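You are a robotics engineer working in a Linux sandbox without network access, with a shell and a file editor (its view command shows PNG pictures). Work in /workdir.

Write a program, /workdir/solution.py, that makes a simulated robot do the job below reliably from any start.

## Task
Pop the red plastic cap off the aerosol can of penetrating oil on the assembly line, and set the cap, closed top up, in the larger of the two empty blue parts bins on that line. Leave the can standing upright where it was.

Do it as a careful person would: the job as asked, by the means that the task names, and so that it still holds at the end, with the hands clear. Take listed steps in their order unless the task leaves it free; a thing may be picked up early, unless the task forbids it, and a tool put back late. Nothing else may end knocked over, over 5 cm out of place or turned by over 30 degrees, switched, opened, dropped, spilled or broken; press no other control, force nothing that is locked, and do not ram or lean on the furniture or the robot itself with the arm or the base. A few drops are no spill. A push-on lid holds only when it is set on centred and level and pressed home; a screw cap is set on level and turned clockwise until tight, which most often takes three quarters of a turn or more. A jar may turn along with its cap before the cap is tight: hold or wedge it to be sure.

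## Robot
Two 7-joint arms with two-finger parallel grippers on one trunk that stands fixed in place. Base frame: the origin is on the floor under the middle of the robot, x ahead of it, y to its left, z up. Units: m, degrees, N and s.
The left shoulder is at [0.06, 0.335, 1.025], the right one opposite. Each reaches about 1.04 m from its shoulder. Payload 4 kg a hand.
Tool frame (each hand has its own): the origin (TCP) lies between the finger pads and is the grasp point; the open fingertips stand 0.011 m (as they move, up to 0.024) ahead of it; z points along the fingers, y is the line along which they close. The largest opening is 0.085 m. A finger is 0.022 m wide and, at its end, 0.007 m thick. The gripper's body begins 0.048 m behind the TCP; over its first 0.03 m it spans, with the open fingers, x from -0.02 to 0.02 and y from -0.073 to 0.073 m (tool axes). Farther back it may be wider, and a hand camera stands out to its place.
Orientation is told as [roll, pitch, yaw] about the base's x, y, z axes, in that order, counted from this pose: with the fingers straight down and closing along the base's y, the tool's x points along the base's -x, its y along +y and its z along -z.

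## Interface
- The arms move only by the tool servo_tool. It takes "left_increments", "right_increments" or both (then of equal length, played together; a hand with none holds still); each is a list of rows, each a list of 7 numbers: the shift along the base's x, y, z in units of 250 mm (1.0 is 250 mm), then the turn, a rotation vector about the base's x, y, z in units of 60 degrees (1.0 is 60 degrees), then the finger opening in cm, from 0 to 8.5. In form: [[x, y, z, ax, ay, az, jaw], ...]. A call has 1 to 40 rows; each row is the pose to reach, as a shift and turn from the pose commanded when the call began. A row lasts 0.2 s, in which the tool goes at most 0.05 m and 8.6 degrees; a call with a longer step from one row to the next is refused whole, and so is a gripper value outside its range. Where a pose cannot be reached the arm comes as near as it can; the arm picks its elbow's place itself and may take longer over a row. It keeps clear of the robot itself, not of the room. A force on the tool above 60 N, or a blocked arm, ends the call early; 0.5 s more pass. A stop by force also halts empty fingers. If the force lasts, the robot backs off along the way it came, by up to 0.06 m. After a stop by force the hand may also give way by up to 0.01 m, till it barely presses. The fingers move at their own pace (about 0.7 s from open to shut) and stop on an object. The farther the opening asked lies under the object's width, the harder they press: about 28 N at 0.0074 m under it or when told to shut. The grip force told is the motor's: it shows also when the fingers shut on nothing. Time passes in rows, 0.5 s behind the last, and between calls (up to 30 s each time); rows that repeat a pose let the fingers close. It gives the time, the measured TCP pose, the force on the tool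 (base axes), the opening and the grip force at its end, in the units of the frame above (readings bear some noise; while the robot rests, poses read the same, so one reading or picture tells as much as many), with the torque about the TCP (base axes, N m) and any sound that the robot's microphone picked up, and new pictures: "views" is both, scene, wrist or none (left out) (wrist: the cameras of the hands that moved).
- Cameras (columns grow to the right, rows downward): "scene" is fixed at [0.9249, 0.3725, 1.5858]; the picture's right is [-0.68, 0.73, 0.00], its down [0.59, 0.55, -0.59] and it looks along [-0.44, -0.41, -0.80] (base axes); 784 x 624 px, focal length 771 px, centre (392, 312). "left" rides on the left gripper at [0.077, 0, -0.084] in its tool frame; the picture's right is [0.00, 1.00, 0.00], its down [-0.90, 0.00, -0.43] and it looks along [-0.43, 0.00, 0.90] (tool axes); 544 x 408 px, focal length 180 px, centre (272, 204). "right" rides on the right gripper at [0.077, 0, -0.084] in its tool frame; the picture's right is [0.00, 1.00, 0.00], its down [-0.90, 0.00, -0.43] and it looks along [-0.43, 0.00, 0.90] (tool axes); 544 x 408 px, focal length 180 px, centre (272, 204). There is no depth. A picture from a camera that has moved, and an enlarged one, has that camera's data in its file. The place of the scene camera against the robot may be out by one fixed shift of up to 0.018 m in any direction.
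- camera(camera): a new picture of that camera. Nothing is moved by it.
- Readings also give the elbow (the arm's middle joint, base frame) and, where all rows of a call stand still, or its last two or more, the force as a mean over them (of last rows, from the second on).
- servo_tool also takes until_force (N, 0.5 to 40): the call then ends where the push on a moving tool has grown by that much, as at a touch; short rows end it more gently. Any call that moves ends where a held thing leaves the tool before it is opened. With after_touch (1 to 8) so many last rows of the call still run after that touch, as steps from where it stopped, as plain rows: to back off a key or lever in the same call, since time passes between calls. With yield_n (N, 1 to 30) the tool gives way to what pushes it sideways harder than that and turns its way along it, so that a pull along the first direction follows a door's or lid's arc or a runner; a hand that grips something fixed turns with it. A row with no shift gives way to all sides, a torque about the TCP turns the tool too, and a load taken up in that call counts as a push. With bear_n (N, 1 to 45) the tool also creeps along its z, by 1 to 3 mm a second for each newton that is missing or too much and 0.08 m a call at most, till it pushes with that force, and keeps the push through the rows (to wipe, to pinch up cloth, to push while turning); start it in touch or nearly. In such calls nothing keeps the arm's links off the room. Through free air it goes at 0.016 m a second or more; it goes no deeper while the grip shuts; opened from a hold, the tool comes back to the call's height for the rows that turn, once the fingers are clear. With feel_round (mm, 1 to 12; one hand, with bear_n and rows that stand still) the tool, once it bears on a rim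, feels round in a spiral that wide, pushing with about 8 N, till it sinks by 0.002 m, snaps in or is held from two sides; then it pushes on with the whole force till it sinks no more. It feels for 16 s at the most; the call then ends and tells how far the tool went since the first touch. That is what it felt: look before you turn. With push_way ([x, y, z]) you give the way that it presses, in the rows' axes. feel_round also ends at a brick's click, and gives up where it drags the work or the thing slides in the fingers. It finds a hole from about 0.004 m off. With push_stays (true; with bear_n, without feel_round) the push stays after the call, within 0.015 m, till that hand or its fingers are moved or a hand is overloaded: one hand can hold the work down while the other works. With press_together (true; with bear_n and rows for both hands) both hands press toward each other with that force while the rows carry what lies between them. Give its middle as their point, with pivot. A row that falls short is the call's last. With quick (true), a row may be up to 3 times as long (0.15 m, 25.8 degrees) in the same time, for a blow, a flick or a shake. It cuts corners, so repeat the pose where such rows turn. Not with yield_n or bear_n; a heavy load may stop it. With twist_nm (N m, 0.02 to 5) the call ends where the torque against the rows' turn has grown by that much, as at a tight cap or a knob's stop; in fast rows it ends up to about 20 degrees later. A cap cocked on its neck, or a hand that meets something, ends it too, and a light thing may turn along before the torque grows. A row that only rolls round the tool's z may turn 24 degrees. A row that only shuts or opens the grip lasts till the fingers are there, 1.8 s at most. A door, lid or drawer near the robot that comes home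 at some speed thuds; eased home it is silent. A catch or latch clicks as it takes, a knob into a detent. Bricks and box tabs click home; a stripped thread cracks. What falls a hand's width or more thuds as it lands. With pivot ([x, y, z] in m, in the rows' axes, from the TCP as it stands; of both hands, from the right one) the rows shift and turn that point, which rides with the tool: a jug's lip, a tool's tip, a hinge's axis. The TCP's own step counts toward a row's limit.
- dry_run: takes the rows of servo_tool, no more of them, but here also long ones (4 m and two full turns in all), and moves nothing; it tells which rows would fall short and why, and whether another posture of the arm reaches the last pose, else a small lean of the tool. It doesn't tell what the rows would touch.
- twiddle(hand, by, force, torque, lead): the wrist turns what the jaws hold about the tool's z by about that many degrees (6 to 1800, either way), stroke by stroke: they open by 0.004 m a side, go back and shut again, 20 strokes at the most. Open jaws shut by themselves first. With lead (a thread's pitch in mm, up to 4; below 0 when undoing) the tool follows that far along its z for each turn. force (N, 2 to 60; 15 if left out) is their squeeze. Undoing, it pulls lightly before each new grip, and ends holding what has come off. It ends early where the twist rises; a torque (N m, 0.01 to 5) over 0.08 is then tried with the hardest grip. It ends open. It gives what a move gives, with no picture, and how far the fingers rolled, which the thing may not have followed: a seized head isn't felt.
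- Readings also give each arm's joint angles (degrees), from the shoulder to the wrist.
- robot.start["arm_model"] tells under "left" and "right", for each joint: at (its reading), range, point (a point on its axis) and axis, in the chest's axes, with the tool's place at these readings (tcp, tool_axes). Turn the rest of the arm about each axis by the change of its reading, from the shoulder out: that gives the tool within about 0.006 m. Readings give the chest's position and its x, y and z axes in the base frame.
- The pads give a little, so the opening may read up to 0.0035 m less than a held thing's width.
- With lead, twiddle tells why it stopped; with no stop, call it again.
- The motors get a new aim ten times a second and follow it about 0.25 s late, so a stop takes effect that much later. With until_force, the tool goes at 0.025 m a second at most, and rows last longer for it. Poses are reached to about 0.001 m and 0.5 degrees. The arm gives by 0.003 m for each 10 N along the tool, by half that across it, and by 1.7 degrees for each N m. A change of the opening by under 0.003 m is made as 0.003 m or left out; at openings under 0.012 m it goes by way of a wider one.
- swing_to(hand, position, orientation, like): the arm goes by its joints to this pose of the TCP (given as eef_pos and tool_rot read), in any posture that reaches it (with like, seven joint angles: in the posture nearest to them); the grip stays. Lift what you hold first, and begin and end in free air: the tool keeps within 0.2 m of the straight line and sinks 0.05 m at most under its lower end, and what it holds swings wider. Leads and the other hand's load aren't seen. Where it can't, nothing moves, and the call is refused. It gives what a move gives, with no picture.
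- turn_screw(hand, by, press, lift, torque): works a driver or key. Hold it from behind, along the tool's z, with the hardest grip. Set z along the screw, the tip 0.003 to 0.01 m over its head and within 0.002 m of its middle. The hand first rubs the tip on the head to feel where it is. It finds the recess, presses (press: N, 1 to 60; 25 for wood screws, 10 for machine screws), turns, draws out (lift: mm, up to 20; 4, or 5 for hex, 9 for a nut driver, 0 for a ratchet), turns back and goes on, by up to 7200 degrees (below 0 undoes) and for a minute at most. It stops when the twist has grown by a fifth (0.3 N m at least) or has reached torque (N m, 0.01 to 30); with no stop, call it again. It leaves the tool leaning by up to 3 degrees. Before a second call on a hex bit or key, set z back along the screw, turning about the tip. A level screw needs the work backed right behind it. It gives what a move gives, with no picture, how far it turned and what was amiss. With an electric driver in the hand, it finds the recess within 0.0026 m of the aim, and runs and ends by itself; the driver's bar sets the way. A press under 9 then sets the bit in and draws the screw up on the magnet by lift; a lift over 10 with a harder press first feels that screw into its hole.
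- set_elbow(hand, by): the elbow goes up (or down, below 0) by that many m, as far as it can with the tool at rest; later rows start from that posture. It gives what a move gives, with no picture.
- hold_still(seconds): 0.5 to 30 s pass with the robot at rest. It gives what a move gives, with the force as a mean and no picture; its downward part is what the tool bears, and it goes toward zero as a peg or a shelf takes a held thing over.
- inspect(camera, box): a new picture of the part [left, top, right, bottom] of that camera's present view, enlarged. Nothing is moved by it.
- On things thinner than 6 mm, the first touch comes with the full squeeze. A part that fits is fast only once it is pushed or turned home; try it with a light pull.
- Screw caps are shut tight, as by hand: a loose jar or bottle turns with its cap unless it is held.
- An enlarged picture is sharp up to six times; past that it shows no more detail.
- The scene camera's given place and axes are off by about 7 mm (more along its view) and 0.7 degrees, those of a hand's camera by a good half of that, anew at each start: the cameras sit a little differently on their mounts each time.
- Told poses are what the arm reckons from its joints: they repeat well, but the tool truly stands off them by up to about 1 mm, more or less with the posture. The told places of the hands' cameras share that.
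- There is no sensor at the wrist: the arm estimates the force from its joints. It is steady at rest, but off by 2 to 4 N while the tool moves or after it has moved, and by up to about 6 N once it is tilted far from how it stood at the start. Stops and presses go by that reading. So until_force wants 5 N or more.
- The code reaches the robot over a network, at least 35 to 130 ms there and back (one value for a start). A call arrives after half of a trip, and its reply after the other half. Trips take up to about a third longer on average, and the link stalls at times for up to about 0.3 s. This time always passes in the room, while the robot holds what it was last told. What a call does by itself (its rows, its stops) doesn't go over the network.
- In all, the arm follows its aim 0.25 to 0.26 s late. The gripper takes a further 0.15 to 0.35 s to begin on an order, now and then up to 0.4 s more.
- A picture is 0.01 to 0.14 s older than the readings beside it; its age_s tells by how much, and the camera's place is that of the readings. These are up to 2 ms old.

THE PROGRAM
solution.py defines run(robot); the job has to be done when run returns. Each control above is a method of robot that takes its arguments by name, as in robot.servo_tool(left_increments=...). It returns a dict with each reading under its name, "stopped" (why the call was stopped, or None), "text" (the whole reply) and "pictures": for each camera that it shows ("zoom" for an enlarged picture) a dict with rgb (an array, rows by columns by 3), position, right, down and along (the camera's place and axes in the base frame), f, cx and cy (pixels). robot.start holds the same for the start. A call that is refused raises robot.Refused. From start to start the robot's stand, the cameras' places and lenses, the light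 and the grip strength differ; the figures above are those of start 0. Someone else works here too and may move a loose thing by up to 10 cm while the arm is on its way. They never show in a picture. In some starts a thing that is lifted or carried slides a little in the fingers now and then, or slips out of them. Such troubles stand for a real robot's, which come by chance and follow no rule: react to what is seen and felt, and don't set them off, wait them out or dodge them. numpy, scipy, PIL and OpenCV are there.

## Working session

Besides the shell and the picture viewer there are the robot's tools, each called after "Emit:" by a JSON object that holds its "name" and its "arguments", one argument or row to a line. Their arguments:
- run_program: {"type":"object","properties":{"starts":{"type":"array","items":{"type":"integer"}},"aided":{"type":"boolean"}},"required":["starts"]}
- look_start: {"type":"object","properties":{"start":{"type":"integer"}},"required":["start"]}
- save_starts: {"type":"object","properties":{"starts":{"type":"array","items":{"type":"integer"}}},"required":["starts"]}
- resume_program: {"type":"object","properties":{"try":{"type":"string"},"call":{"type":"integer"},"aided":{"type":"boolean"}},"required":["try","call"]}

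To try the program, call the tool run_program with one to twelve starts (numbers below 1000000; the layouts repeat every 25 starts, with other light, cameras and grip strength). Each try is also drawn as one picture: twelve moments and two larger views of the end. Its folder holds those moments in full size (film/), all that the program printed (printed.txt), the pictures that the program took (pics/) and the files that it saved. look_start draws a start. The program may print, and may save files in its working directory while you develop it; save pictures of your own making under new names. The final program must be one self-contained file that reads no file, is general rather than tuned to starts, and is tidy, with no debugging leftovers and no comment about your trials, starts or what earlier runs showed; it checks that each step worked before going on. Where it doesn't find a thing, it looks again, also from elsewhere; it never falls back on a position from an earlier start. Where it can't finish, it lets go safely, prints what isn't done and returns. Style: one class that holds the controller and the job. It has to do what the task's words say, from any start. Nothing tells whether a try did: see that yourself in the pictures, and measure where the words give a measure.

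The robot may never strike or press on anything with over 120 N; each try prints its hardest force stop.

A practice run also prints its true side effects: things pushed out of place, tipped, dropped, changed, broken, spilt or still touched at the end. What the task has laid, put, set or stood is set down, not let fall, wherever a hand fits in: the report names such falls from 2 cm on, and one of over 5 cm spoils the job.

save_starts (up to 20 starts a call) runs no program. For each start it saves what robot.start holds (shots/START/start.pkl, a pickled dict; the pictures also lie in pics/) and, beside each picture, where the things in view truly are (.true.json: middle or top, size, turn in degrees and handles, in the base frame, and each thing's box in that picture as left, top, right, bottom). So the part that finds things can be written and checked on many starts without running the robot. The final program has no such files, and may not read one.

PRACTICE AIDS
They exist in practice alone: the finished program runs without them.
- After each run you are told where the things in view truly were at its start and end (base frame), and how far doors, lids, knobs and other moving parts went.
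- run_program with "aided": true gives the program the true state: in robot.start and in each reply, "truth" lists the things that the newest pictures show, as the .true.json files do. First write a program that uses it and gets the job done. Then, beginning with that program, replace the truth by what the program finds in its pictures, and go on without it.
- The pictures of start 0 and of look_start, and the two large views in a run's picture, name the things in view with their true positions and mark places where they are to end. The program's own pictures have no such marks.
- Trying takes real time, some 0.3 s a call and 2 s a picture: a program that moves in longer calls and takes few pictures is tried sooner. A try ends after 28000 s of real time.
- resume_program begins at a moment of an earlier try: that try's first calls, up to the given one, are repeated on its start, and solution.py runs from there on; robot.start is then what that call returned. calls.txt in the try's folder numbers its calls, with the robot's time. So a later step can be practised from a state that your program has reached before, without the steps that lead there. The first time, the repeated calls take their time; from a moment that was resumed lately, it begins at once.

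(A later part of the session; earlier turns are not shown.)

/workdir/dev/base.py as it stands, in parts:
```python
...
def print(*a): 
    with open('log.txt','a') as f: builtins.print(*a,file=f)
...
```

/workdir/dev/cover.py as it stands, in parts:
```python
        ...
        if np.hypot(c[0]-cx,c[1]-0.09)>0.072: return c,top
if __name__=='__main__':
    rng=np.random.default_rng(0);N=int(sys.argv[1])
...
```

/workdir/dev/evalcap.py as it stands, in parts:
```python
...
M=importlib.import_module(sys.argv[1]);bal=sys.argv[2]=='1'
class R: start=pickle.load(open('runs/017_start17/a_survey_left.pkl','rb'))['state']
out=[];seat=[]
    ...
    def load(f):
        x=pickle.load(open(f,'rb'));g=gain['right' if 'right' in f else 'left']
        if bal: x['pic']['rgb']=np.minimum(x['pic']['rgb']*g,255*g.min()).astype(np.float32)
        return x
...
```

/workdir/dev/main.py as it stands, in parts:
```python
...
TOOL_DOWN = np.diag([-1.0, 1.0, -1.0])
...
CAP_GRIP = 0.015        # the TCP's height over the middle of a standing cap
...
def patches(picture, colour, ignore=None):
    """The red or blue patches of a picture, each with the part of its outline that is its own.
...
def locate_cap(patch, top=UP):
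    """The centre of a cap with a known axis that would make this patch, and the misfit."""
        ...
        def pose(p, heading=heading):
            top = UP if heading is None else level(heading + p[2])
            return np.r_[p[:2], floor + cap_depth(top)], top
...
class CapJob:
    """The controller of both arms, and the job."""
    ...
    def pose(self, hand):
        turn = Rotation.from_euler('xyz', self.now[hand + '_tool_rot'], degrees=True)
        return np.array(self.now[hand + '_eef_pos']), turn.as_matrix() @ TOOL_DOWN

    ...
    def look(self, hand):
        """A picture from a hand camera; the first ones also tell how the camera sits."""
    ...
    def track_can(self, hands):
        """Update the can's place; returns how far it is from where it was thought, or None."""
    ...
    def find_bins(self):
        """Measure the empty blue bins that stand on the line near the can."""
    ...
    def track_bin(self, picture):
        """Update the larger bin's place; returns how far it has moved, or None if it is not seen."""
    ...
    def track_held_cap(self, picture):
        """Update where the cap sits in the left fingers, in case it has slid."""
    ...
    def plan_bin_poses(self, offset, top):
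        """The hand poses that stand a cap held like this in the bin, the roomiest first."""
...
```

Emit:
{"name": "run_program", "arguments": {
  "starts": [279,280,281,282,283,284,285,286,287,288,289,290]
}}

```text
start 279: the program ran to its end; ended at 76 s after 47 calls; force stops 0; side effects: none; picture: runs/043_start279/film.png
truly, at the start (base frame, m): penetrating oil can middle [0.94, 0.09, 0.861], turned 0.0 degrees
truly, at the end (base frame, m): penetrating oil can middle [0.942, 0.09, 0.861], turned 0.0 degrees; parts bin middle [1.0, 0.409, 0.817], turned 0.0 degrees; lid middle [1.0, 0.408, 0.806], turned 20.0 degrees; pump body middle [1.218, 0.321, 0.907], turned -93.0 degrees; pump body middle [1.214, 0.571, 0.907], turned -93.0 degrees; assembly line stop button middle [0.665, -0.49, 0.765], slid to 0.0 (shut 0.0, open 0.01)
truly, parts that move: assembly line stop button slides from 0 (shut) to 10 (open) mm: 0 at the start, 0 to 0 on the way, 0 at the end
Done: the cap stands closed top up in the larger bin, and the can where it was.

start 280: the program ran to its end; ended at 77 s after 46 calls; force stops 0; side effects: none; picture: runs/043_start280/film.png
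truly, at the start (base frame, m): penetrating oil can middle [0.89, 0.09, 0.861], turned 0.0 degrees
truly, at the end (base frame, m): penetrating oil can middle [0.892, 0.09, 0.861], turned 0.0 degrees; parts bin middle [0.95, 0.409, 0.817], turned 0.0 degrees; lid middle [0.946, 0.407, 0.806], turned 20.0 degrees; pump body middle [1.168, 0.321, 0.907], turned -93.0 degrees; pump body middle [1.164, 0.571, 0.907], turned -93.0 degrees; assembly line stop button middle [0.615, -0.49, 0.765], slid to 0.0 (shut 0.0, open 0.01)
truly, parts that move: assembly line stop button slides from 0 (shut) to 10 (open) mm: 0 at the start, 0 to 0 on the way, 0 at the end
Done: the cap stands closed top up in the larger bin, and the can where it was.

start 281: the program ran to its end; ended at 73 s after 46 calls; force stops 0; side effects: none; picture: runs/043_start281/film.png
truly, at the start (base frame, m): penetrating oil can middle [0.84, 0.09, 0.861], turned 0.0 degrees
truly, at the end (base frame, m): penetrating oil can middle [0.842, 0.091, 0.861], turned -1.0 degrees; parts bin middle [0.9, 0.409, 0.817], turned 0.0 degrees; lid middle [0.898, 0.408, 0.806], turned 23.0 degrees; pump body middle [1.118, 0.321, 0.907], turned -93.0 degrees; pump body middle [1.114, 0.571, 0.907], turned -93.0 degrees; parts bin middle [0.965, -0.145, 0.81], turned 0.0 degrees; assembly line stop button middle [0.565, -0.49, 0.765], slid to 0.0 (shut 0.0, open 0.01)
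truly, parts that move: assembly line stop button slides from 0 (shut) to 10 (open) mm: 0 at the start, 0 to 0 on the way, 0 at the end
Done: the cap stands closed top up in the larger bin, and the can where it was.

start 282: the program ran to its end; ended at 385 s after 211 calls; force stops 0; side effects: store lubricant can/cap on the floor; picture: runs/043_start282/film.png
truly, at the start (base frame, m): penetrating oil can middle [0.94, 0.09, 0.861], turned 0.0 degrees; marking machine head middle [0.515, 0.699, 0.972], slid to 0.0 (shut -0.007, open 0.022); name plate middle [0.29, 0.565, 0.791], turned 0.0 degrees
truly, at the end (base frame, m): penetrating oil can middle [0.942, 0.09, 0.861], turned -1.0 degrees; marking machine head middle [0.515, 0.699, 0.972], slid to 0.0 (shut -0.007, open 0.022)
truly, parts that move: marking machine head slides from -7 (shut) to 22 (open) mm: 0 at the start, 0 to 0 on the way, 0 at the end; assembly line stop button slides from 0 (shut) to 10 (open) mm: 0 at the start, 0 to 0 on the way, 0 at the end
Not done: the cap is off the can but not set in the bin; the cap cannot be seen well enough to pick it up.

start 283: the program ran to its end; ended at 85 s after 49 calls; force stops 0; side effects: none; picture: runs/043_start283/film.png
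truly, at the start (base frame, m): penetrating oil can middle [0.89, 0.09, 0.861], turned 0.0 degrees
truly, at the end (base frame, m): penetrating oil can middle [0.893, 0.09, 0.861], turned -1.0 degrees; parts bin middle [0.95, 0.409, 0.817], turned 0.0 degrees; lid middle [0.948, 0.409, 0.806], turned 21.0 degrees; pump body middle [1.168, 0.321, 0.907], turned -93.0 degrees; pump body middle [1.164, 0.571, 0.907], turned -93.0 degrees; assembly line stop button middle [0.615, -0.49, 0.765], slid to 0.0 (shut 0.0, open 0.01)
truly, parts that move: assembly line stop button slides from 0 (shut) to 10 (open) mm: 0 at the start, 0 to 0 on the way, 0 at the end
Done: the cap stands closed top up in the larger bin, and the can where it was.

start 284: the program ran to its end; ended at 80 s after 47 calls; force stops 0; side effects: none; picture: runs/043_start284/film.png
truly, at the start (base frame, m): penetrating oil can middle [0.84, 0.09, 0.861], turned 0.0 degrees; marking machine head middle [0.415, 0.699, 0.972], slid to 0.0 (shut -0.007, open 0.022); lid middle [0.84, 0.09, 0.933], turned 0.0 degrees
truly, at the end (base frame, m): penetrating oil can middle [0.842, 0.089, 0.861], turned -1.0 degrees; parts bin middle [0.9, 0.409, 0.817], turned 0.0 degrees; lid middle [0.899, 0.408, 0.806], turned 22.0 degrees; pump body middle [1.118, 0.321, 0.907], turned -93.0 degrees; pump body middle [1.114, 0.571, 0.907], turned -93.0 degrees; parts bin middle [0.965, -0.145, 0.81], turned 0.0 degrees
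truly, parts that move: marking machine head slides from -7 (shut) to 22 (open) mm: 0 at the start, 0 to 0 on the way, 0 at the end; assembly line stop button slides from 0 (shut) to 10 (open) mm: 0 at the start, 0 to 0 on the way, 0 at the end
Done: the cap stands closed top up in the larger bin, and the can where it was.

start 285: the program ran to its end; ended at 73 s after 45 calls; force stops 0; side effects: none; picture: runs/043_start285/film.png
truly, at the start (base frame, m): penetrating oil can middle [0.94, 0.09, 0.861], turned 0.0 degrees
truly, at the end (base frame, m): penetrating oil can middle [0.943, 0.09, 0.861], turned -1.0 degrees; parts bin middle [1.0, 0.409, 0.817], turned 0.0 degrees; lid middle [0.999, 0.408, 0.806], turned 19.0 degrees; pump body middle [1.218, 0.321, 0.907], turned -93.0 degrees; pump body middle [1.214, 0.571, 0.907], turned -93.0 degrees; assembly line stop button middle [0.665, -0.49, 0.765], slid to 0.0 (shut 0.0, open 0.01)
truly, parts that move: assembly line stop button slides from 0 (shut) to 10 (open) mm: 0 at the start, 0 to 0 on the way, 0 at the end
Done: the cap stands closed top up in the larger bin, and the can where it was.

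start 286: the program ran to its end; ended at 109 s after 59 calls; force stops 0; side effects: none; picture: runs/043_start286/film.png
truly, at the start (base frame, m): penetrating oil can middle [0.89, 0.09, 0.861], turned 0.0 degrees; marking machine head middle [0.465, 0.699, 0.972], slid to 0.0 (shut -0.007, open 0.022)
truly, at the end (base frame, m): penetrating oil can middle [0.892, 0.09, 0.861], turned -1.0 degrees; parts bin middle [0.95, 0.409, 0.817], turned 0.0 degrees; lid middle [0.946, 0.408, 0.806], turned -7.0 degrees; pump body middle [1.168, 0.321, 0.907], turned -93.0 degrees; pump body middle [1.164, 0.571, 0.907], turned -93.0 degrees; assembly line stop button middle [0.615, -0.49, 0.765], slid to 0.0 (shut 0.0, open 0.01)
truly, parts that move: marking machine head slides from -7 (shut) to 22 (open) mm: 0 at the start, 0 to 0 on the way, 0 at the end; assembly line stop button slides from 0 (shut) to 10 (open) mm: 0 at the start, 0 to 0 on the way, 0 at the end
Done: the cap stands closed top up in the larger bin, and the can where it was.

start 287: the program ran to its end; ended at 82 s after 48 calls; force stops 0; side effects: none; picture: runs/043_start287/film.png
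truly, at the start (base frame, m): penetrating oil can middle [0.94, 0.09, 0.861], turned 0.0 degrees
truly, at the end (base frame, m): penetrating oil can middle [0.941, 0.091, 0.861], turned 0.0 degrees; parts bin middle [1.0, 0.409, 0.817], turned 0.0 degrees; lid middle [0.999, 0.408, 0.806], turned 20.0 degrees; pump body middle [1.218, 0.321, 0.907], turned -93.0 degrees; pump body middle [1.214, 0.571, 0.907], turned -93.0 degrees; assembly line stop button middle [0.665, -0.49, 0.765], slid to 0.0 (shut 0.0, open 0.01)
truly, parts that move: marking machine head slides from -7 (shut) to 22 (open) mm: 0 at the start, 0 to 0 on the way, 0 at the end; assembly line stop button slides from 0 (shut) to 10 (open) mm: 0 at the start, 0 to 0 on the way, 0 at the end
Done: the cap stands closed top up in the larger bin, and the can where it was.

start 288: the program ran to its end; ended at 74 s after 45 calls; force stops 0; side effects: none; picture: runs/043_start288/film.png
truly, at the start (base frame, m): penetrating oil can middle [0.89, 0.09, 0.861], turned 0.0 degrees
truly, at the end (base frame, m): penetrating oil can middle [0.892, 0.09, 0.861], turned 0.0 degrees; parts bin middle [0.95, 0.409, 0.817], turned 0.0 degrees; lid middle [0.947, 0.409, 0.806], turned 21.0 degrees; pump body middle [1.168, 0.321, 0.907], turned -93.0 degrees; pump body middle [1.164, 0.571, 0.907], turned -93.0 degrees
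truly, parts that move: assembly line stop button slides from 0 (shut) to 10 (open) mm: 0 at the start, 0 to 0 on the way, 0 at the end
Done: the cap stands closed top up in the larger bin, and the can where it was.

start 289: the program ran to its end; ended at 110 s after 61 calls; force stops 0; side effects: none; picture: runs/043_start289/film.png
truly, at the start (base frame, m): penetrating oil can middle [0.94, 0.09, 0.861], turned 0.0 degrees
truly, at the end (base frame, m): penetrating oil can middle [0.942, 0.09, 0.861], turned 0.0 degrees; parts bin middle [1.001, 0.409, 0.817], turned 0.0 degrees; lid middle [1.01, 0.411, 0.806], turned -115.0 degrees; pump body middle [1.218, 0.321, 0.907], turned -93.0 degrees; pump body middle [1.214, 0.571, 0.907], turned -93.0 degrees; assembly line stop button middle [0.665, -0.49, 0.765], slid to 0.0 (shut 0.0, open 0.01)
truly, parts that move: marking machine head slides from -7 (shut) to 22 (open) mm: 0 at the start, 0 to 0 on the way, 0 at the end; assembly line stop button slides from 0 (shut) to 10 (open) mm: 0 at the start, 0 to 0 on the way, 0 at the end
Done: the cap stands closed top up in the larger bin, and the can where it was.

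start 290: the program ran to its end; ended at 77 s after 46 calls; force stops 0; side effects: none; picture: runs/043_start290/film.png
truly, at the start (base frame, m): penetrating oil can middle [0.89, 0.09, 0.861], turned 0.0 degrees
truly, at the end (base frame, m): penetrating oil can middle [0.892, 0.091, 0.861], turned 0.0 degrees; parts bin middle [0.95, 0.409, 0.817], turned 0.0 degrees; lid middle [0.945, 0.409, 0.806], turned 18.0 degrees; pump body middle [1.168, 0.321, 0.907], turned -93.0 degrees; pump body middle [1.164, 0.571, 0.907], turned -93.0 degrees; assembly line stop button middle [0.615, -0.49, 0.765], slid to 0.0 (shut 0.0, open 0.01)
truly, parts that move: assembly line stop button slides from 0 (shut) to 10 (open) mm: 0 at the start, 0 to 0 on the way, 0 at the end
Done: the cap stands closed top up in the larger bin, and the can where it was.
```

```bash
cd /workdir; cp solution.py dev/main_v4.py; cat dev/main.py dev/trace.py > solution.py
```

```text
(no output)
```

Emit:
{"name": "run_program", "arguments": {
  "starts": [273],
  "aided": true
}}

```text
start 273: the program ran to its end; ended at 73 s after 66 calls; force stops 0; side effects: none; picture: runs/044_start273/film.png
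truly, at the start (base frame, m): penetrating oil can middle [0.89, 0.09, 0.861], turned 0.0 degrees
truly, at the end (base frame, m): penetrating oil can middle [0.901, 0.097, 0.861], turned 1.0 degrees; lid middle [0.901, 0.097, 0.933], turned 1.0 degrees; parts bin middle [1.015, -0.145, 0.81], turned 0.0 degrees; pump body middle [1.154, 0.071, 0.907], turned -93.0 degrees; parts bin middle [0.95, 0.409, 0.817], turned 0.0 degrees; pump casing middle [1.19, -0.18, 0.92], turned -90.0 degrees
truly, parts that move: assembly line stop button slides from 0 (shut) to 10 (open) mm: 0 at the start, 0 to 0 on the way, 0 at the end
Not done: the cap is still on the can; the can could not be gripped.
```

```bash
cd /workdir; cut -c1-210 runs/044_start273/log.txt | grep -v "pic " | head -32
```

```text
track_can [['left', 'right']] -> 0.0 (1.6s) [0.8901, 0.0898, 0.7817]
find_bins [] -> None (0.1s) [[0.9491, 0.4057, 0.6131, 0.1575, 0.2352, 0.0793], [1.0151, -0.1415, -0.1805, 0.1245, 0.1649, 0.0646]]
plan_can_grip [] -> [[0.8901, 0.0898, 0.8317], 'R(p15 h39 x0.97 y-0.00)'] (0.2s)
   play t=23.3 right 11 [0.7849, 0.0054, 0.8679] R(p15 h39 x0.97 y-0.00) F [1.0, -0.7, -0.9] w 0.0852 q7 19.2   [('lid', [0.89, 0.09, 0.933], 0, 0.0), ('pen', [0.89, 0.09, 0.861], 0, 0.0)]
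track_can [['left', 'right']] -> 0.0141 (1.7s) [0.9026, 0.0964, 0.7731]
label_share [] -> 0.0 (0.3s)
   play t=27.4 right 6 [0.849, 0.0542, 0.8407] R(p15 h39 x0.96 y-0.00) F [0.0, -0.9, 0.5] w 0.0852 q7 15.9   [('lid', [0.89, 0.09, 0.933], 0, 0.0), ('pen', [0.89, 0.09, 0.861], 0, 0.0)]
track_can [['left', 'right']] -> 0.0007 (0.5s) [0.9019, 0.0964, 0.774]
   play t=29.4 right 5 [0.9025, 0.0954, 0.8242] R(p15 h39 x0.97 y0.00) F [-0.4, -0.9, 0.3] w 0.0852 q7 11.0   [('lid', [0.892, 0.091, 0.933], 0, 0.0), ('pen', [0.892, 0.091, 0.861], 0, 0.0)]
track_can [['left']] -> 0.0109 (0.2s) [0.8925, 0.091, 0.7791]
   play t=31.5 right 6 [0.8266, 0.0345, 0.8507] R(p15 h39 x0.97 y-0.00) F [1.1, -2.4, -0.2] w 0.0852 q7 16.7   [('lid', [0.892, 0.091, 0.933], 0, 0.0), ('pen', [0.892, 0.091, 0.861], 0, 0.0)]
plan_can_grip [] -> [[0.8925, 0.091, 0.8291], 'R(p15 h39 x0.97 y-0.00)'] (0.2s)
   play t=32.6 right 2 [0.7872, 0.007, 0.8652] R(p15 h39 x0.97 y-0.00) F [-0.4, -0.5, 0.4] w 0.0852 q7 19.1   [('lid', [0.892, 0.091, 0.933], 0, 0.0), ('pen', [0.892, 0.091, 0.861], 0, 0.0)]
track_can [['left', 'right']] -> 0.0181 (0.5s) [0.9078, 0.1007, 0.7719]
label_share [] -> 0.0 (0.2s)
   play t=35.2 right 6 [0.8549, 0.0587, 0.839] R(p15 h39 x0.97 y0.00) F [0.3, -1.7, 1.7] w 0.0852 q7 15.8   [('lid', [0.892, 0.091, 0.933], 0, 0.0), ('pen', [0.892, 0.091, 0.861], 0, 0.0)]
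track_can [['left', 'right']] -> 0.0055 (0.5s) [0.9035, 0.0972, 0.7745]
   play t=37.5 right 5 [0.9044, 0.0965, 0.825] R(p15 h39 x0.97 y0.00) F [-0.2, -1.0, 0.1] w 0.0852 q7 11.0   [('lid', [0.894, 0.092, 0.933], 0, 1.0), ('pen', [0.894, 0.092, 0.861], 0, 1.0)]
track_can [['left']] -> 0.0104 (0.3s) [0.8945, 0.092, 0.7792]
   play t=40.3 right 6 [0.8288, 0.0361, 0.8507] R(p15 h39 x0.97 y-0.00) F [0.0, -1.1, -0.2] w 0.0852 q7 16.5   [('lid', [0.894, 0.092, 0.933], 0, 1.0), ('pen', [0.894, 0.092, 0.861], 0, 1.0)]
plan_can_grip [] -> [[0.8945, 0.092, 0.8292], 'R(p15 h39 x0.97 y-0.00)'] (0.2s)
   play t=42.1 right 2 [0.7892, 0.0075, 0.8658] R(p15 h39 x0.97 y0.00) F [1.2, 0.0, -0.2] w 0.0852 q7 19.5   [('lid', [0.894, 0.092, 0.933], 0, 1.0), ('pen', [0.894, 0.092, 0.861], 0, 1.0)]
track_can [['left', 'right']] -> 0.0166 (0.5s) [0.9087, 0.1007, 0.7723]
label_share [] -> 0.0 (0.2s)
   play t=44.8 right 6 [0.8563, 0.0584, 0.8409] R(p15 h39 x0.97 y0.00) F [0.8, -0.5, 0.5] w 0.0852 q7 16.1   [('lid', [0.894, 0.092, 0.933], 0, 1.0), ('pen', [0.894, 0.092, 0.861], 0, 1.0)]
track_can [['left', 'right']] -> 0.0035 (0.5s) [0.9058, 0.0987, 0.7744]
   play t=46.9 right 5 [0.9055, 0.0982, 0.8246] R(p15 h39 x0.97 y-0.00) F [0.4, -1.4, 0.1] w 0.0852 q7 11.0   [('lid', [0.896, 0.094, 0.933], 0, 1.0), ('pen', [0.896, 0.094, 0.861], 0, 1.0)]
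track_can [['left']] -> 0.0114 (0.2s) [0.8958, 0.0933, 0.7791]
   play t=48.9 right 6 [0.8301, 0.0373, 0.8503] R(p15 h39 x0.97 y0.00) F [1.1, -1.2, -0.4] w 0.0852 q7 17.2   [('lid', [0.896, 0.094, 0.933], 0, 1.0), ('pen', [0.896, 0.094, 0.861], 0, 1.0)]
plan_can_grip [] -> [[0.8958, 0.0933, 0.8291], 'R(p15 h39 x0.97 y-0.00)'] (0.2s)
   play t=50.0 right 2 [0.7901, 0.0092, 0.8649] R(p15 h39 x0.97 y0.00) F [1.7, -1.2, 0.7] w 0.0852 q7 18.4   [('lid', [0.896, 0.094, 0.933], 0, 1.0), ('pen', [0.896, 0.094, 0.861], 0, 1.0)]
track_can [['left', 'right']] -> 0.0149 (0.5s) [0.9088, 0.1006, 0.773]
```

View /workdir/runs/043_start282/film.png

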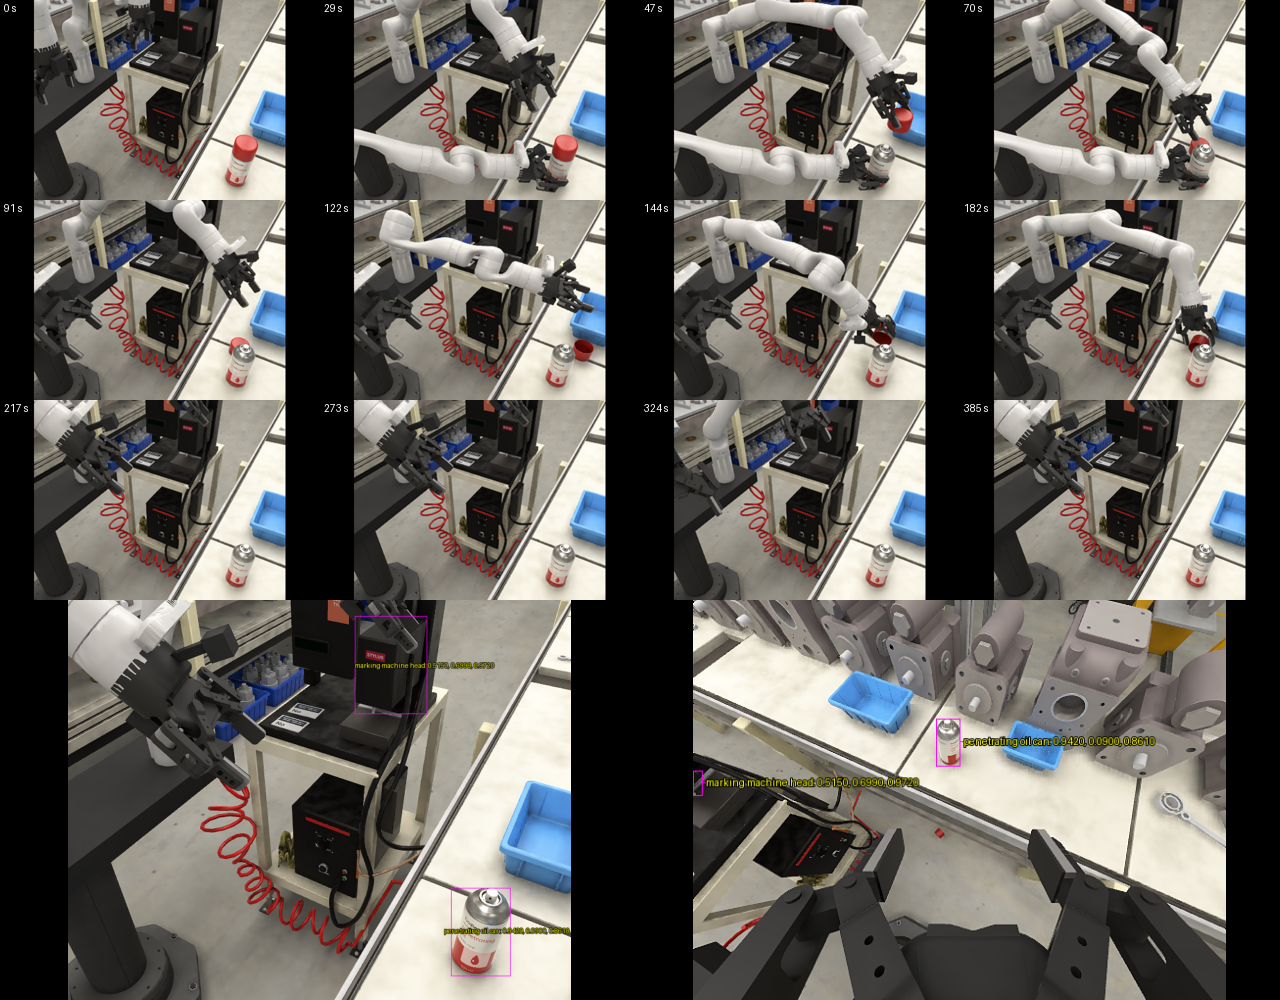

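```bash
cd /workdir; cat > dev/showred.py <<'E'
import sys,pickle,numpy as np,cv2
sys.path.insert(0,'dev')
from main import *
from PIL import Image
ims=[]
for f in sys.argv[2:]:
    d=pickle.load(open(f,'rb'));pic=d['pic'];im=cv2.resize(np.clip(pic['rgb'],0,255).astype(np.uint8),None,fx=2,fy=2,interpolation=cv2.INTER_CUBIC)
    for p in patches(pic,'red')[:5]:
        for q in p['outline']: cv2.circle(im,tuple((2*q).astype(int)),1,(0,255,255),-1)
        c,m=locate_cap(p);print(f[-22:],round(p['area']),p['middle'].round(),round(p['whole'],2),c.round(4),round(m,4))
    ims.append(im[:560,250:850])
Image.fromarray(np.hstack(ims)).save(sys.argv[1])
E
python dev/showred.py dev/o.png runs/044_start273/005_left.pkl runs/044_start273/006_right.pkl; grep -E "^END" runs/044_start273/log.txt | cut -c1-400
```

```text
_start273/005_left.pkl 1831 [273. 184.] 1.0 [0.8918 0.0896 0.9293] 0.0042
_start273/005_left.pkl 140 [229. 308.] 0.35 [0.5922 0.3588 0.4491] 0.0814
start273/006_right.pkl 2948 [277. 104.] 0.62 [0.9137 0.1035 0.923 ] 0.0079
END [('lid', [0.901, 0.097, 0.933], 0, 1.0), ('pen', [0.901, 0.097, 0.861], 0, 1.0), ('par', [0.95, 0.409, 0.817], 0, 0.0)] {'left': [0.0006, -0.0022, -0.0043], 'right': [0.0, 0.0, 0.0]}
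```

View /workdir/dev/o.png

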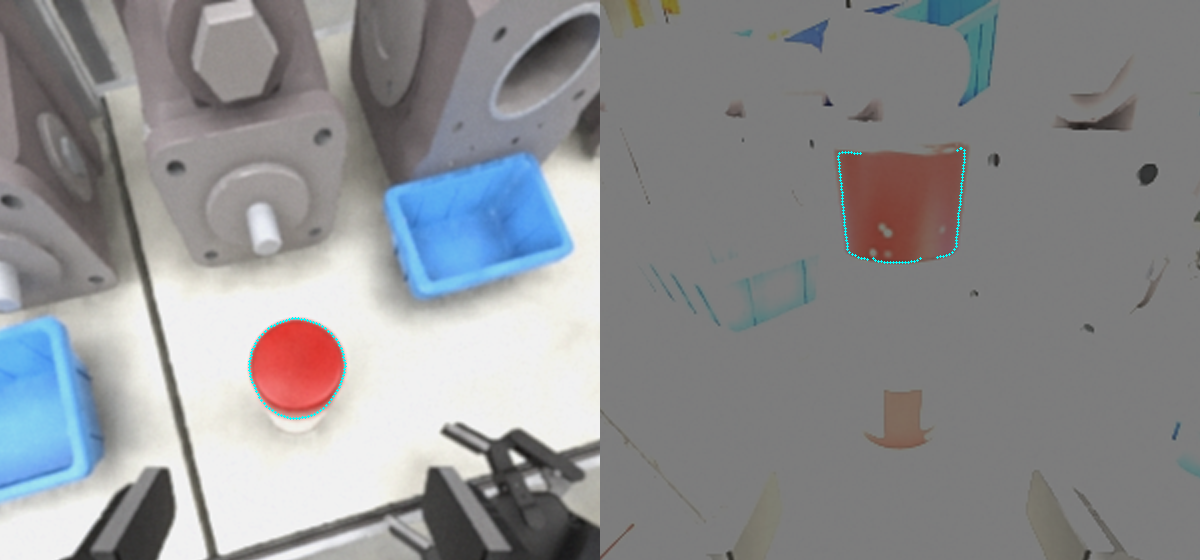

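Emit:
{"name": "run_program", "arguments": {
  "starts": [282],
  "aided": true
}}

```text
start 282: the program ran to its end; ended at 117 s after 70 calls; force stops 0; side effects: none; picture: runs/045_start282/film.png
truly, at the start (base frame, m): penetrating oil can middle [0.94, 0.09, 0.861], turned 0.0 degrees; marking machine head middle [0.515, 0.699, 0.972], slid to 0.0 (shut -0.007, open 0.022); name plate middle [0.29, 0.565, 0.791], turned 0.0 degrees
truly, at the end (base frame, m): penetrating oil can middle [0.942, 0.09, 0.861], turned -1.0 degrees; parts bin middle [1.0, 0.409, 0.817], turned 0.0 degrees; lid middle [0.997, 0.407, 0.806], turned 20.0 degrees; pump body middle [1.218, 0.321, 0.907], turned -93.0 degrees; pump body middle [1.214, 0.571, 0.907], turned -93.0 degrees
truly, parts that move: marking machine head slides from -7 (shut) to 22 (open) mm: 0 at the start, 0 to 0 on the way, 0 at the end; assembly line stop button slides from 0 (shut) to 10 (open) mm: 0 at the start, 0 to 0 on the way, 0 at the end
Done: the cap stands closed top up in the larger bin, and the can where it was.
```

```bash
cd /workdir; python - <<'E'
from PIL import Image
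import numpy as np,glob
fs=sorted(glob.glob('runs/044_start273/pics/*_right.png'))[:6]
M=Image.new('RGB',(408*3,306*2))
for i,f in enumerate(fs):
    im=Image.open(f).convert('RGB');a=np.array(im);print(f[-14:],np.median(a,(0,1)),(a.min(2)>=250).mean().round(2));M.paste(im.resize((408,306)),(408*(i%3),306*(i//3)))
M.save('dev/o.png')
E
sed -n '/work_cap_loose/,$p' runs/045_start282/log.txt | grep -v "pic " | cut -c1-200 | head -36
```

```text
/000_right.png [254. 254. 254.] 0.68
/006_right.png [255. 255. 254.] 0.72
/008_right.png [255. 255. 255.] 0.76
/012_right.png [255. 255. 254.] 0.72
/013_right.png [255. 255. 254.] 0.73
/016_right.png [255. 255. 254.] 0.72
work_cap_loose [] -> False (0.0s)
   play t=59.5 left 1 [0.9408, 0.0894, 0.9484] R(p47 h-15 x0.68 y-0.01) F [2.3, 0.0, -4.9] w 0.0653 q7 -0.4   [('lid', [0.941, 0.089, 0.933], 0, 0.0), ('pen', [0.942, 0.089, 0.861], 0, 0.0)]
   play t=61.9 left 4 [0.9406, 0.0891, 0.9487] R(p47 h-15 x0.68 y-0.01) F [3.1, -0.8, 0.2] w 0.0853 q7 -0.4   [('lid', [0.942, 0.089, 0.933], 0, 0.0), ('pen', [0.942, 0.089, 0.861], 0, -1.0)]
   play t=63.8 left 6 [0.863, 0.1106, 1.0463] R(p46 h-16 x0.70 y0.01) F [2.8, 0.4, 0.0] w 0.0853 q7 -0.6   [('lid', [0.942, 0.089, 0.933], 0, 0.0), ('pen', [0.942, 0.089, 0.861], 0, -1.0)]
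   play t=65.3 right 7 [0.9413, 0.0883, 0.8301] R(p15 h37 x0.97 y0.00) F [1.9, 0.2, 5.9] w 0.0655 q7 8.9  stopped in row 4 (right hand): the force on the tool changed by as muc [('lid', [0.941, 0.089,
   play t=68.2 right 8 [0.8902, 0.0891, 0.83] R(p15 h37 x0.97 y0.00) F [1.2, 0.8, 4.8] w 0.0655 q7 14.5   [('lid', [0.89, 0.09, 0.933], 0, -1.0), ('pen', [0.89, 0.09, 0.861], 0, -1.0)]
   play t=69.4 right 3 [0.8906, 0.0902, 0.8301] R(p15 h37 x0.97 y0.00) F [-1.6, -0.1, 12.3] w 0.0655 q7 14.3   [('lid', [0.89, 0.091, 0.933], 0, -1.0), ('pen', [0.89, 0.091, 0.861], 0, -1.0)]
   play t=70.8 left 4 [0.8514, 0.1012, 0.9896] R(p46 h-16 x0.69 y-0.00) F [1.9, 0.4, 0.0] w 0.0853 q7 -1.0   [('lid', [0.891, 0.091, 0.933], 0, -1.0), ('pen', [0.891, 0.091, 0.861], 0, -1.0)]
track_can [['left']] -> 0.0016 (0.2s) [0.8915, 0.0911, 0.7781]
   play t=73.0 left 5 [0.8917, 0.0908, 0.9466] R(p46 h-16 x0.69 y0.00) F [2.3, -0.9, 0.0] w 0.0853 q7 -0.6   [('lid', [0.891, 0.091, 0.933], 0, -1.0), ('pen', [0.891, 0.091, 0.861], 0, -1.0)]
track_can [['left']] -> 0.0005 (0.2s) [0.8911, 0.0912, 0.7792]
   play t=75.5 left 4 [0.8915, 0.0913, 0.947] R(p46 h-16 x0.70 y0.00) F [2.9, -1.5, 0.6] w 0.0653 q7 -0.7   [('lid', [0.891, 0.091, 0.933], 0, -1.0), ('pen', [0.891, 0.091, 0.861], 0, -1.0)]
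find_bins [] -> None (0.1s) [[1.0041, 0.4082, -0.0922, 0.1594, 0.2394, 0.079], [1.0636, -0.1413, -0.8954, 0.1223, 0.165, 0.0646]]
   play t=77.9 left 8 [0.8921, 0.0911, 0.9471] R(p46 h-16 x0.69 y0.00) F [2.7, -1.0, -8.6] w 0.0653 q7 -0.6   [('lid', [0.891, 0.091, 0.933], 0, -1.0), ('pen', [0.891, 0.091, 0.861], 0, -1.0)]
   play t=79.9 left 6 [0.8922, 0.0905, 0.9592] R(p46 h-16 x0.69 y0.00) F [2.1, -1.0, 0.5] w 0.0653 q7 -0.5 pop  [('lid', [0.892, 0.09, 0.945], 0, -1.0), ('pen', [0.891, 0.091, 0.861], 0, -1.0)]
work_cap_loose [] -> True (0.0s)
   play t=81.4 left 4 [0.891, 0.0918, 1.0011] R(p46 h-16 x0.69 y0.00) F [2.7, -0.1, -1.5] w 0.0653 q7 -0.3   [('lid', [0.89, 0.091, 0.987], 0, -1.0), ('pen', [0.891, 0.091, 0.861], 0, -1.0)]
track_held_cap ['{..}'] -> None (0.2s) [[-0.0106, 0.0007, 0.0106], [0.6959, 0.0025, -0.7181]]
track_bin ['{..}'] -> 0.0035 (0.2s) [[1.0009, 0.4096, -0.3111, 0.1594, 0.2394, 0.079], [1.0636, -0.1413, -0.8954, 0.1223, 0.165, 0.0646]]
plan_bin_poses [[-0.0106, 0.0007, 0.0106], [0.6959, 0.0025, -0.7181]] -> list8 (0.2s)
   play t=83.6 left 3 [0.9136, 0.1623, 1.0015] R(p46 h-16 x0.70 y0.00) F [2.8, -0.8, -0.1] w 0.0653 q7 7.6   [('lid', [0.913, 0.162, 0.987], 0, -1.0), ('pen', [0.891, 0.091, 0.861], 0, -1.0)]
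   play t=85.0 left 4 [0.9289, 0.2104, 0.9223] R(p46 h5 x0.70 y0.00) F [1.8, -1.1, -1.6] w 0.0653 q7 -20.8   [('lid', [0.928, 0.21, 0.908], 0, 20.0), ('pen', [0.891, 0.091, 0.861], 0, -1.0)]
track_held_cap ['{..}'] -> None (0.2s) [[-0.0102, 0.0004, 0.0103], [0.6959, 0.0025, -0.7181]]
track_bin ['{..}'] -> 0.0042 (0.2s) [[1.0003, 0.4055, -0.2617, 0.1594, 0.2394, 0.079], [1.0636, -0.1413, -0.8954, 0.1223, 0.165, 0.0646]]
plan_bin_poses [[-0.0102, 0.0004, 0.0103], [0.6959, 0.0025, -0.7181]] -> list8 (0.2s)
carrying_height [[[[0.9289, 0.2104, 0.9223], 'R(p46 h5 x0.70 y0.00)'], [[0.9984, 0.4057, 0.9217], 'R(p46 h5 x0.70 y-0.00)']]] -> 0.14 (0.0s)
   play t=88.2 left 9 [0.9929, 0.4054, 0.922] R(p46 h5 x0.70 y-0.00) F [-0.3, -0.2, -1.0] w 0.0653 q7 0.6   [('lid', [0.993, 0.405, 0.908], 0, 20.0), ('pen', [0.891, 0.091, 0.861], 0, -1.0)]
track_held_cap ['{..}'] -> None (0.2s) [[-0.0092, -0.0, 0.0086], [0.6959, 0.0025, -0.7181]]
track_bin ['{..}'] -> 0.0032 (0.2s) [[0.9977, 0.4073, -0.3214, 0.1594, 0.2394, 0.079], [1.0636, -0.1413, -0.8954, 0.1223, 0.165, 0.0646]]
plan_bin_poses [[-0.0092, -0.0, 0.0086], [0.6959, 0.0025, -0.7181]] -> [[[0.9963, 0.4072, 0.8178], 'R(p46 h5 x0.70 y-0.00)'], [[0.9983, 0.4074, 0.8178], 'R(p46 h5 x0.70 y-0.00)'], [[0.9963, 0.4071, 0.
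   play t=90.2 left 3 [0.9959, 0.4079, 0.8895] R(p46 h5 x0.70 y0.00) F [1.4, -0.2, 0.7] w 0.0653 q7 0.9   [('lid', [0.996, 0.407, 0.875], 0, 20.0), ('pen', [0.891, 0.091, 0.861], 0, -1.0)]
   play t=93.4 left 12 [0.9962, 0.4067, 0.8297] R(p46 h5 x0.69 y-0.00) F [1.4, 0.0, -0.7] w 0.0653 q7 1.0   [('lid', [0.996, 0.407, 0.816], 0, 20.0), ('pen', [0.891, 0.091, 0.861], 0, -1.0)]
feel_to [[0.9963, 0.4072, 0.8298], 'R(p46 h5 x0.70 y-0.00)'] -> 0.0005 (0.0s)
   play t=95.4 left 8 [0.9975, 0.4069, 0.8199] R(p46 h5 x0.70 y0.00) F [1.7, -0.1, -1.9] w 0.0653 q7 1.0  stopped in row 7 (left hand): the force on the tool changed by as much [('lid', [0.997, 0.407,
lower [[0.9963, 0.4072, 0.8178], 'R(p46 h5 x0.70 y-0.00)'] -> 0.0021 (0.0s)
   play t=97.3 left 4 [0.9974, 0.4068, 0.8199] R(p46 h5 x0.70 y-0.00) F [1.5, 0.8, -2.0] w 0.0853 q7 1.0   [('lid', [0.997, 0.407, 0.806], 0, 20.0), ('pen', [0.89, 0.091, 0.861], 0, -1.0)]
```

View /workdir/dev/o.png

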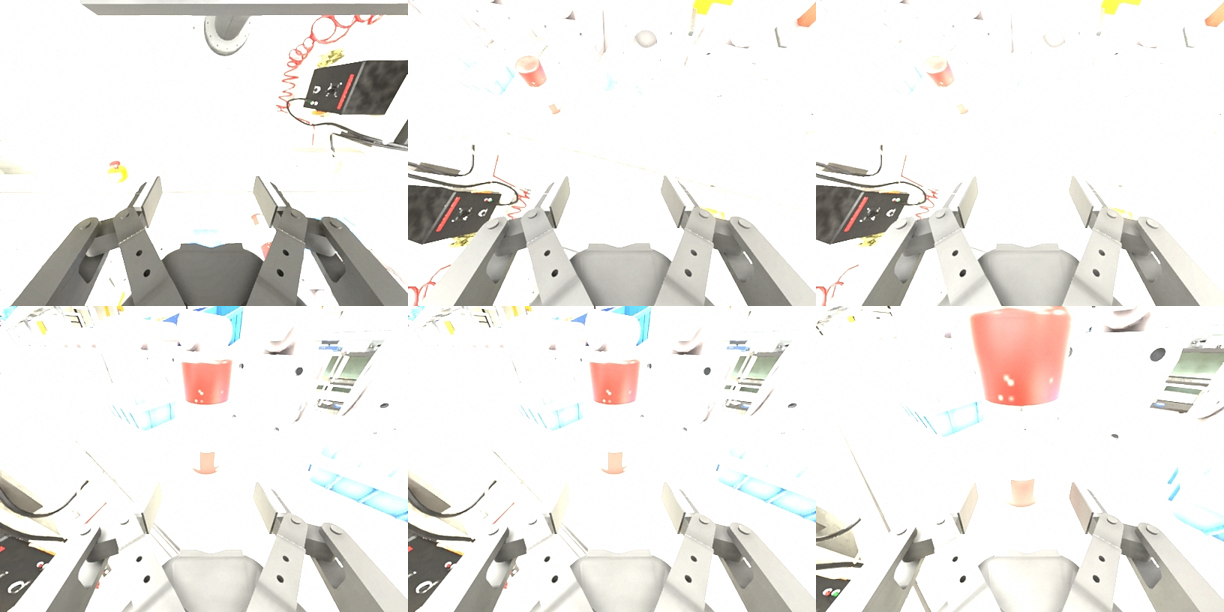

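Emit:
{"name": "save_starts", "arguments": {
  "starts": [1000,1001,1002,1003,1004,1005,1006,1007,1008,1009,1010,1011,1012,1013,1014,1015,1016,1017,1018,1019]
}}

```text
shots/1000: start.pkl, pics/000_scene.true.json, pics/000_right.true.json, pics/000_left.true.json
shots/1001: start.pkl, pics/000_scene.true.json, pics/000_right.true.json, pics/000_left.true.json
shots/1002: start.pkl, pics/000_scene.true.json, pics/000_right.true.json, pics/000_left.true.json
shots/1003: start.pkl, pics/000_scene.true.json, pics/000_right.true.json, pics/000_left.true.json
shots/1004: start.pkl, pics/000_scene.true.json, pics/000_right.true.json, pics/000_left.true.json
shots/1005: start.pkl, pics/000_scene.true.json, pics/000_right.true.json, pics/000_left.true.json
shots/1006: start.pkl, pics/000_scene.true.json, pics/000_right.true.json, pics/000_left.true.json
shots/1007: start.pkl, pics/000_scene.true.json, pics/000_right.true.json, pics/000_left.true.json
shots/1008: start.pkl, pics/000_scene.true.json, pics/000_right.true.json, pics/000_left.true.json
shots/1009: start.pkl, pics/000_scene.true.json, pics/000_right.true.json, pics/000_left.true.json
shots/1010: start.pkl, pics/000_scene.true.json, pics/000_right.true.json, pics/000_left.true.json
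shots/1011: start.pkl, pics/000_scene.true.json, pics/000_right.true.json, pics/000_left.true.json
shots/1012: start.pkl, pics/000_scene.true.json, pics/000_right.true.json, pics/000_left.true.json
shots/1013: start.pkl, pics/000_scene.true.json, pics/000_right.true.json, pics/000_left.true.json
shots/1014: start.pkl, pics/000_scene.true.json, pics/000_right.true.json, pics/000_left.true.json
shots/1015: start.pkl, pics/000_scene.true.json, pics/000_right.true.json, pics/000_left.true.json
shots/1016: start.pkl, pics/000_scene.true.json, pics/000_right.true.json, pics/000_left.true.json
shots/1017: start.pkl, pics/000_scene.true.json, pics/000_right.true.json, pics/000_left.true.json
shots/1018: start.pkl, pics/000_scene.true.json, pics/000_right.true.json, pics/000_left.true.json
shots/1019: start.pkl, pics/000_scene.true.json, pics/000_right.true.json, pics/000_left.true.json
```

```bash
cd /workdir; cat > dev/expo.py <<'E'
import glob,numpy as np
from PIL import Image
seen={}
for d in glob.glob('runs/*_start*')+glob.glob('shots/*'):
    s=int(d.replace('/','start').split('start')[-1])
    if s in seen: continue
    try: seen[s]={c:np.array(Image.open(f'{d}/pics/000_{c}.png').convert('RGB')) for c in('left','right','scene')}
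    except Exception: pass
print(len(seen))
for c in('left','right','scene'):
    r=sorted((int(np.median(v[c])),round(float((v[c].min(2)>=250).mean()),2),s) for s,v in seen.items())
    print(c,'dark',r[:4],'bright',r[-6:])
a=seen[273];b=seen[min(seen,key=lambda s:np.median(seen[s]['left']))]
Image.fromarray(np.vstack([np.hstack([a['left'],a['right']])])).save('dev/o.png')
E
python dev/expo.py; cat runs/044_start273/pics/000_right.json
```

```text
136
left dark [(64, 0.0, 22), (68, 0.0, 24), (68, 0.0, 33), (71, 0.0, 29)] bright [(117, 0.0, 274), (118, 0.04, 16), (119, 0.02, 286), (119, 0.06, 43), (125, 0.08, 223), (137, 0.09, 221)]
right dark [(76, 0.0, 262), (86, 0.0, 25), (86, 0.0, 218), (87, 0.0, 13)] bright [(140, 0.01, 235), (140, 0.03, 212), (141, 0.06, 207), (144, 0.07, 216), (149, 0.09, 202), (254, 0.68, 273)]
scene dark [(70, 0.0, 10), (76, 0.03, 31), (78, 0.0, 28), (79, 0.0, 203)] bright [(164, 0.02, 235), (164, 0.05, 1010), (169, 0.0, 281), (169, 0.1, 1015), (172, 0.09, 216), (192, 0.19, 239)]
{"position": [0.3586, -0.1474, 1.2077], "right": [0.0009, 1.0, 0.001], "down": [0.9028, -0.0012, 0.4302], "along": [0.4302, 0.0004, -0.9028], "f": 180.2, "cx": 272.0, "cy": 204.0, "age_s": 0.038}
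```

View /workdir/dev/o.png

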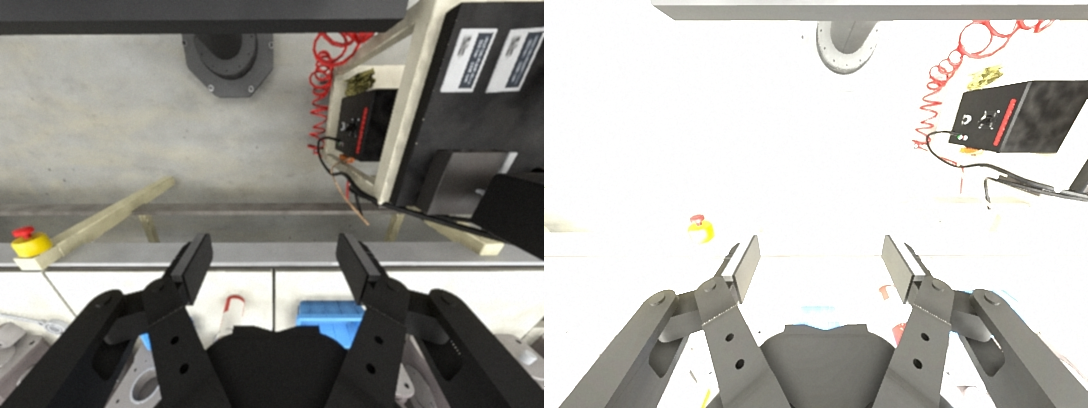

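```bash
cd /workdir; sed -n 18,48p runs/043_start282/calls.txt | tr '\n' ';'; echo; ls runs/043_start282/pics/*.png | head -24 | xargs -n1 basename | tr '\n' ' '; cat > dev/replay.py <<'E'
import sys,json,glob,pickle,numpy as np
sys.path.insert(0,'dev')
from main import *
from PIL import Image
CAM=np.array([[0,1,0],[-0.9028,0,-0.4302],[-0.4302,0,0.9028]])
class R:
    start=pickle.load(open('runs/017_start17/a_survey_left.pkl','rb'))['state']
    def camera(s,camera): return {'pictures':{camera:s.p}}
def feed(j,f):
    d={k:np.array(v) for k,v in json.load(open(f[:-3]+'json')).items()};d['rgb']=np.array(Image.open(f).convert('RGB'));hand=f.split('_')[-1][:-4]
    axes=np.array([d['right'],d['down'],d['along']]).T@CAM;tcp=d['position']-axes@[0.077,0,-0.084]
    j.now[hand+'_eef_pos']=tcp;j.now[hand+'_tool_rot']=Rotation.from_matrix(axes@TOOL_DOWN).as_euler('xyz',degrees=True);j.robot.p=d;return hand
if __name__=='__main__':
    np.set_printoptions(precision=4,suppress=True,linewidth=170)
    j=CapJob(R());fs=sorted(glob.glob(sys.argv[1]+'/pics/*.png'));fs=[f for f in fs if '/000' not in f]
    for i,f in enumerate(fs[:int(sys.argv[2])]):
        h=feed(j,f)
        if i in(2,3): j.overview+=patches(j.look(h),'blue')[:5]
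        elif i<12: j.track_can([h])
        if i in(3,11): j.find_bins();print(j.can,j.bins[0])
        if i==11: a=j.pose('left')[1];j.held=-CAP_GRIP*a[2],a[2];print('pitch',np.degrees(np.arcsin(-a[2,2])))
        if i>11 and h=='left':
            p=j.look(h);j.track_held_cap(p);m=j.track_bin(p);print(f[-12:],j.pose(h)[0],'held',j.held[0],'bin',m,j.bins[0][:3],len(j.plan_bin_poses(*j.held)))
E
python dev/replay.py runs/043_start282 17
```

```text
18 34.9 s servo_tool;19 35.0 s camera;20 36.8 s servo_tool;21 36.9 s camera;22 39.1 s servo_tool;23 41.5 s servo_tool;24 43.5 s servo_tool;25 44.9 s servo_tool;26 45.0 s camera;27 46.9 s servo_tool;28 49.0 s servo_tool;29 49.1 s camera;30 52.3 s servo_tool;31 52.4 s camera;32 57.7 s servo_tool;33 58.9 s servo_tool;34 62.3 s servo_tool;35 64.3 s servo_tool;36 66.3 s servo_tool;37 68.1 s servo_tool;38 69.9 s servo_tool;39 71.3 s servo_tool;40 73.1 s servo_tool;41 75.3 s servo_tool;42 75.5 s camera;43 78.9 s servo_tool;44 79.0 s camera;45 81.8 s servo_tool;46 82.8 s servo_tool;47 82.8 s camera;48 83.8 s inspect;
000_left.png 000_right.png 000_scene.png 005_left.png 006_right.png 007_left.png 008_right.png 011_left.png 012_right.png 013_right.png 015_left.png 016_right.png 019_left.png 024_left.png 026_left.png 032_left.png 036_left.png 039_left.png 054_right.png 056_left.png 060_left.png 061_zoom.png 066_left.png 071_left.png [0.9426 0.0886 0.7838] [0.9988 0.4059 0.0121 0.1565 0.2359 0.0791]
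[0.9418 0.0896 0.7795] [1.003  0.4073 0.0087 0.1581 0.2385 0.0797]
pitch 46.128685532461276
032_left.png [0.9425 0.0897 1.0005] held [-0.0106  0.0003  0.0087] bin 0.003000330124834451 [ 1.0005  0.409  -0.4207] 3
036_left.png [0.961  0.2133 0.9193] held [-0.0106  0.0002  0.0087] bin 0.004758309143220932 [ 0.9999  0.4043 -0.4614] 5
039_left.png [0.9898 0.4038 0.9223] held [-0.0094  0.0002  0.007 ] bin 0.0035703801780555574 [ 0.9978  0.4072 -0.3142] 1
056_left.png [0.907  0.2059 0.8862] held [-0.0094  0.0002  0.007 ] bin 0.0016719844138194677 [ 0.999   0.4084 -0.0576] 1
```

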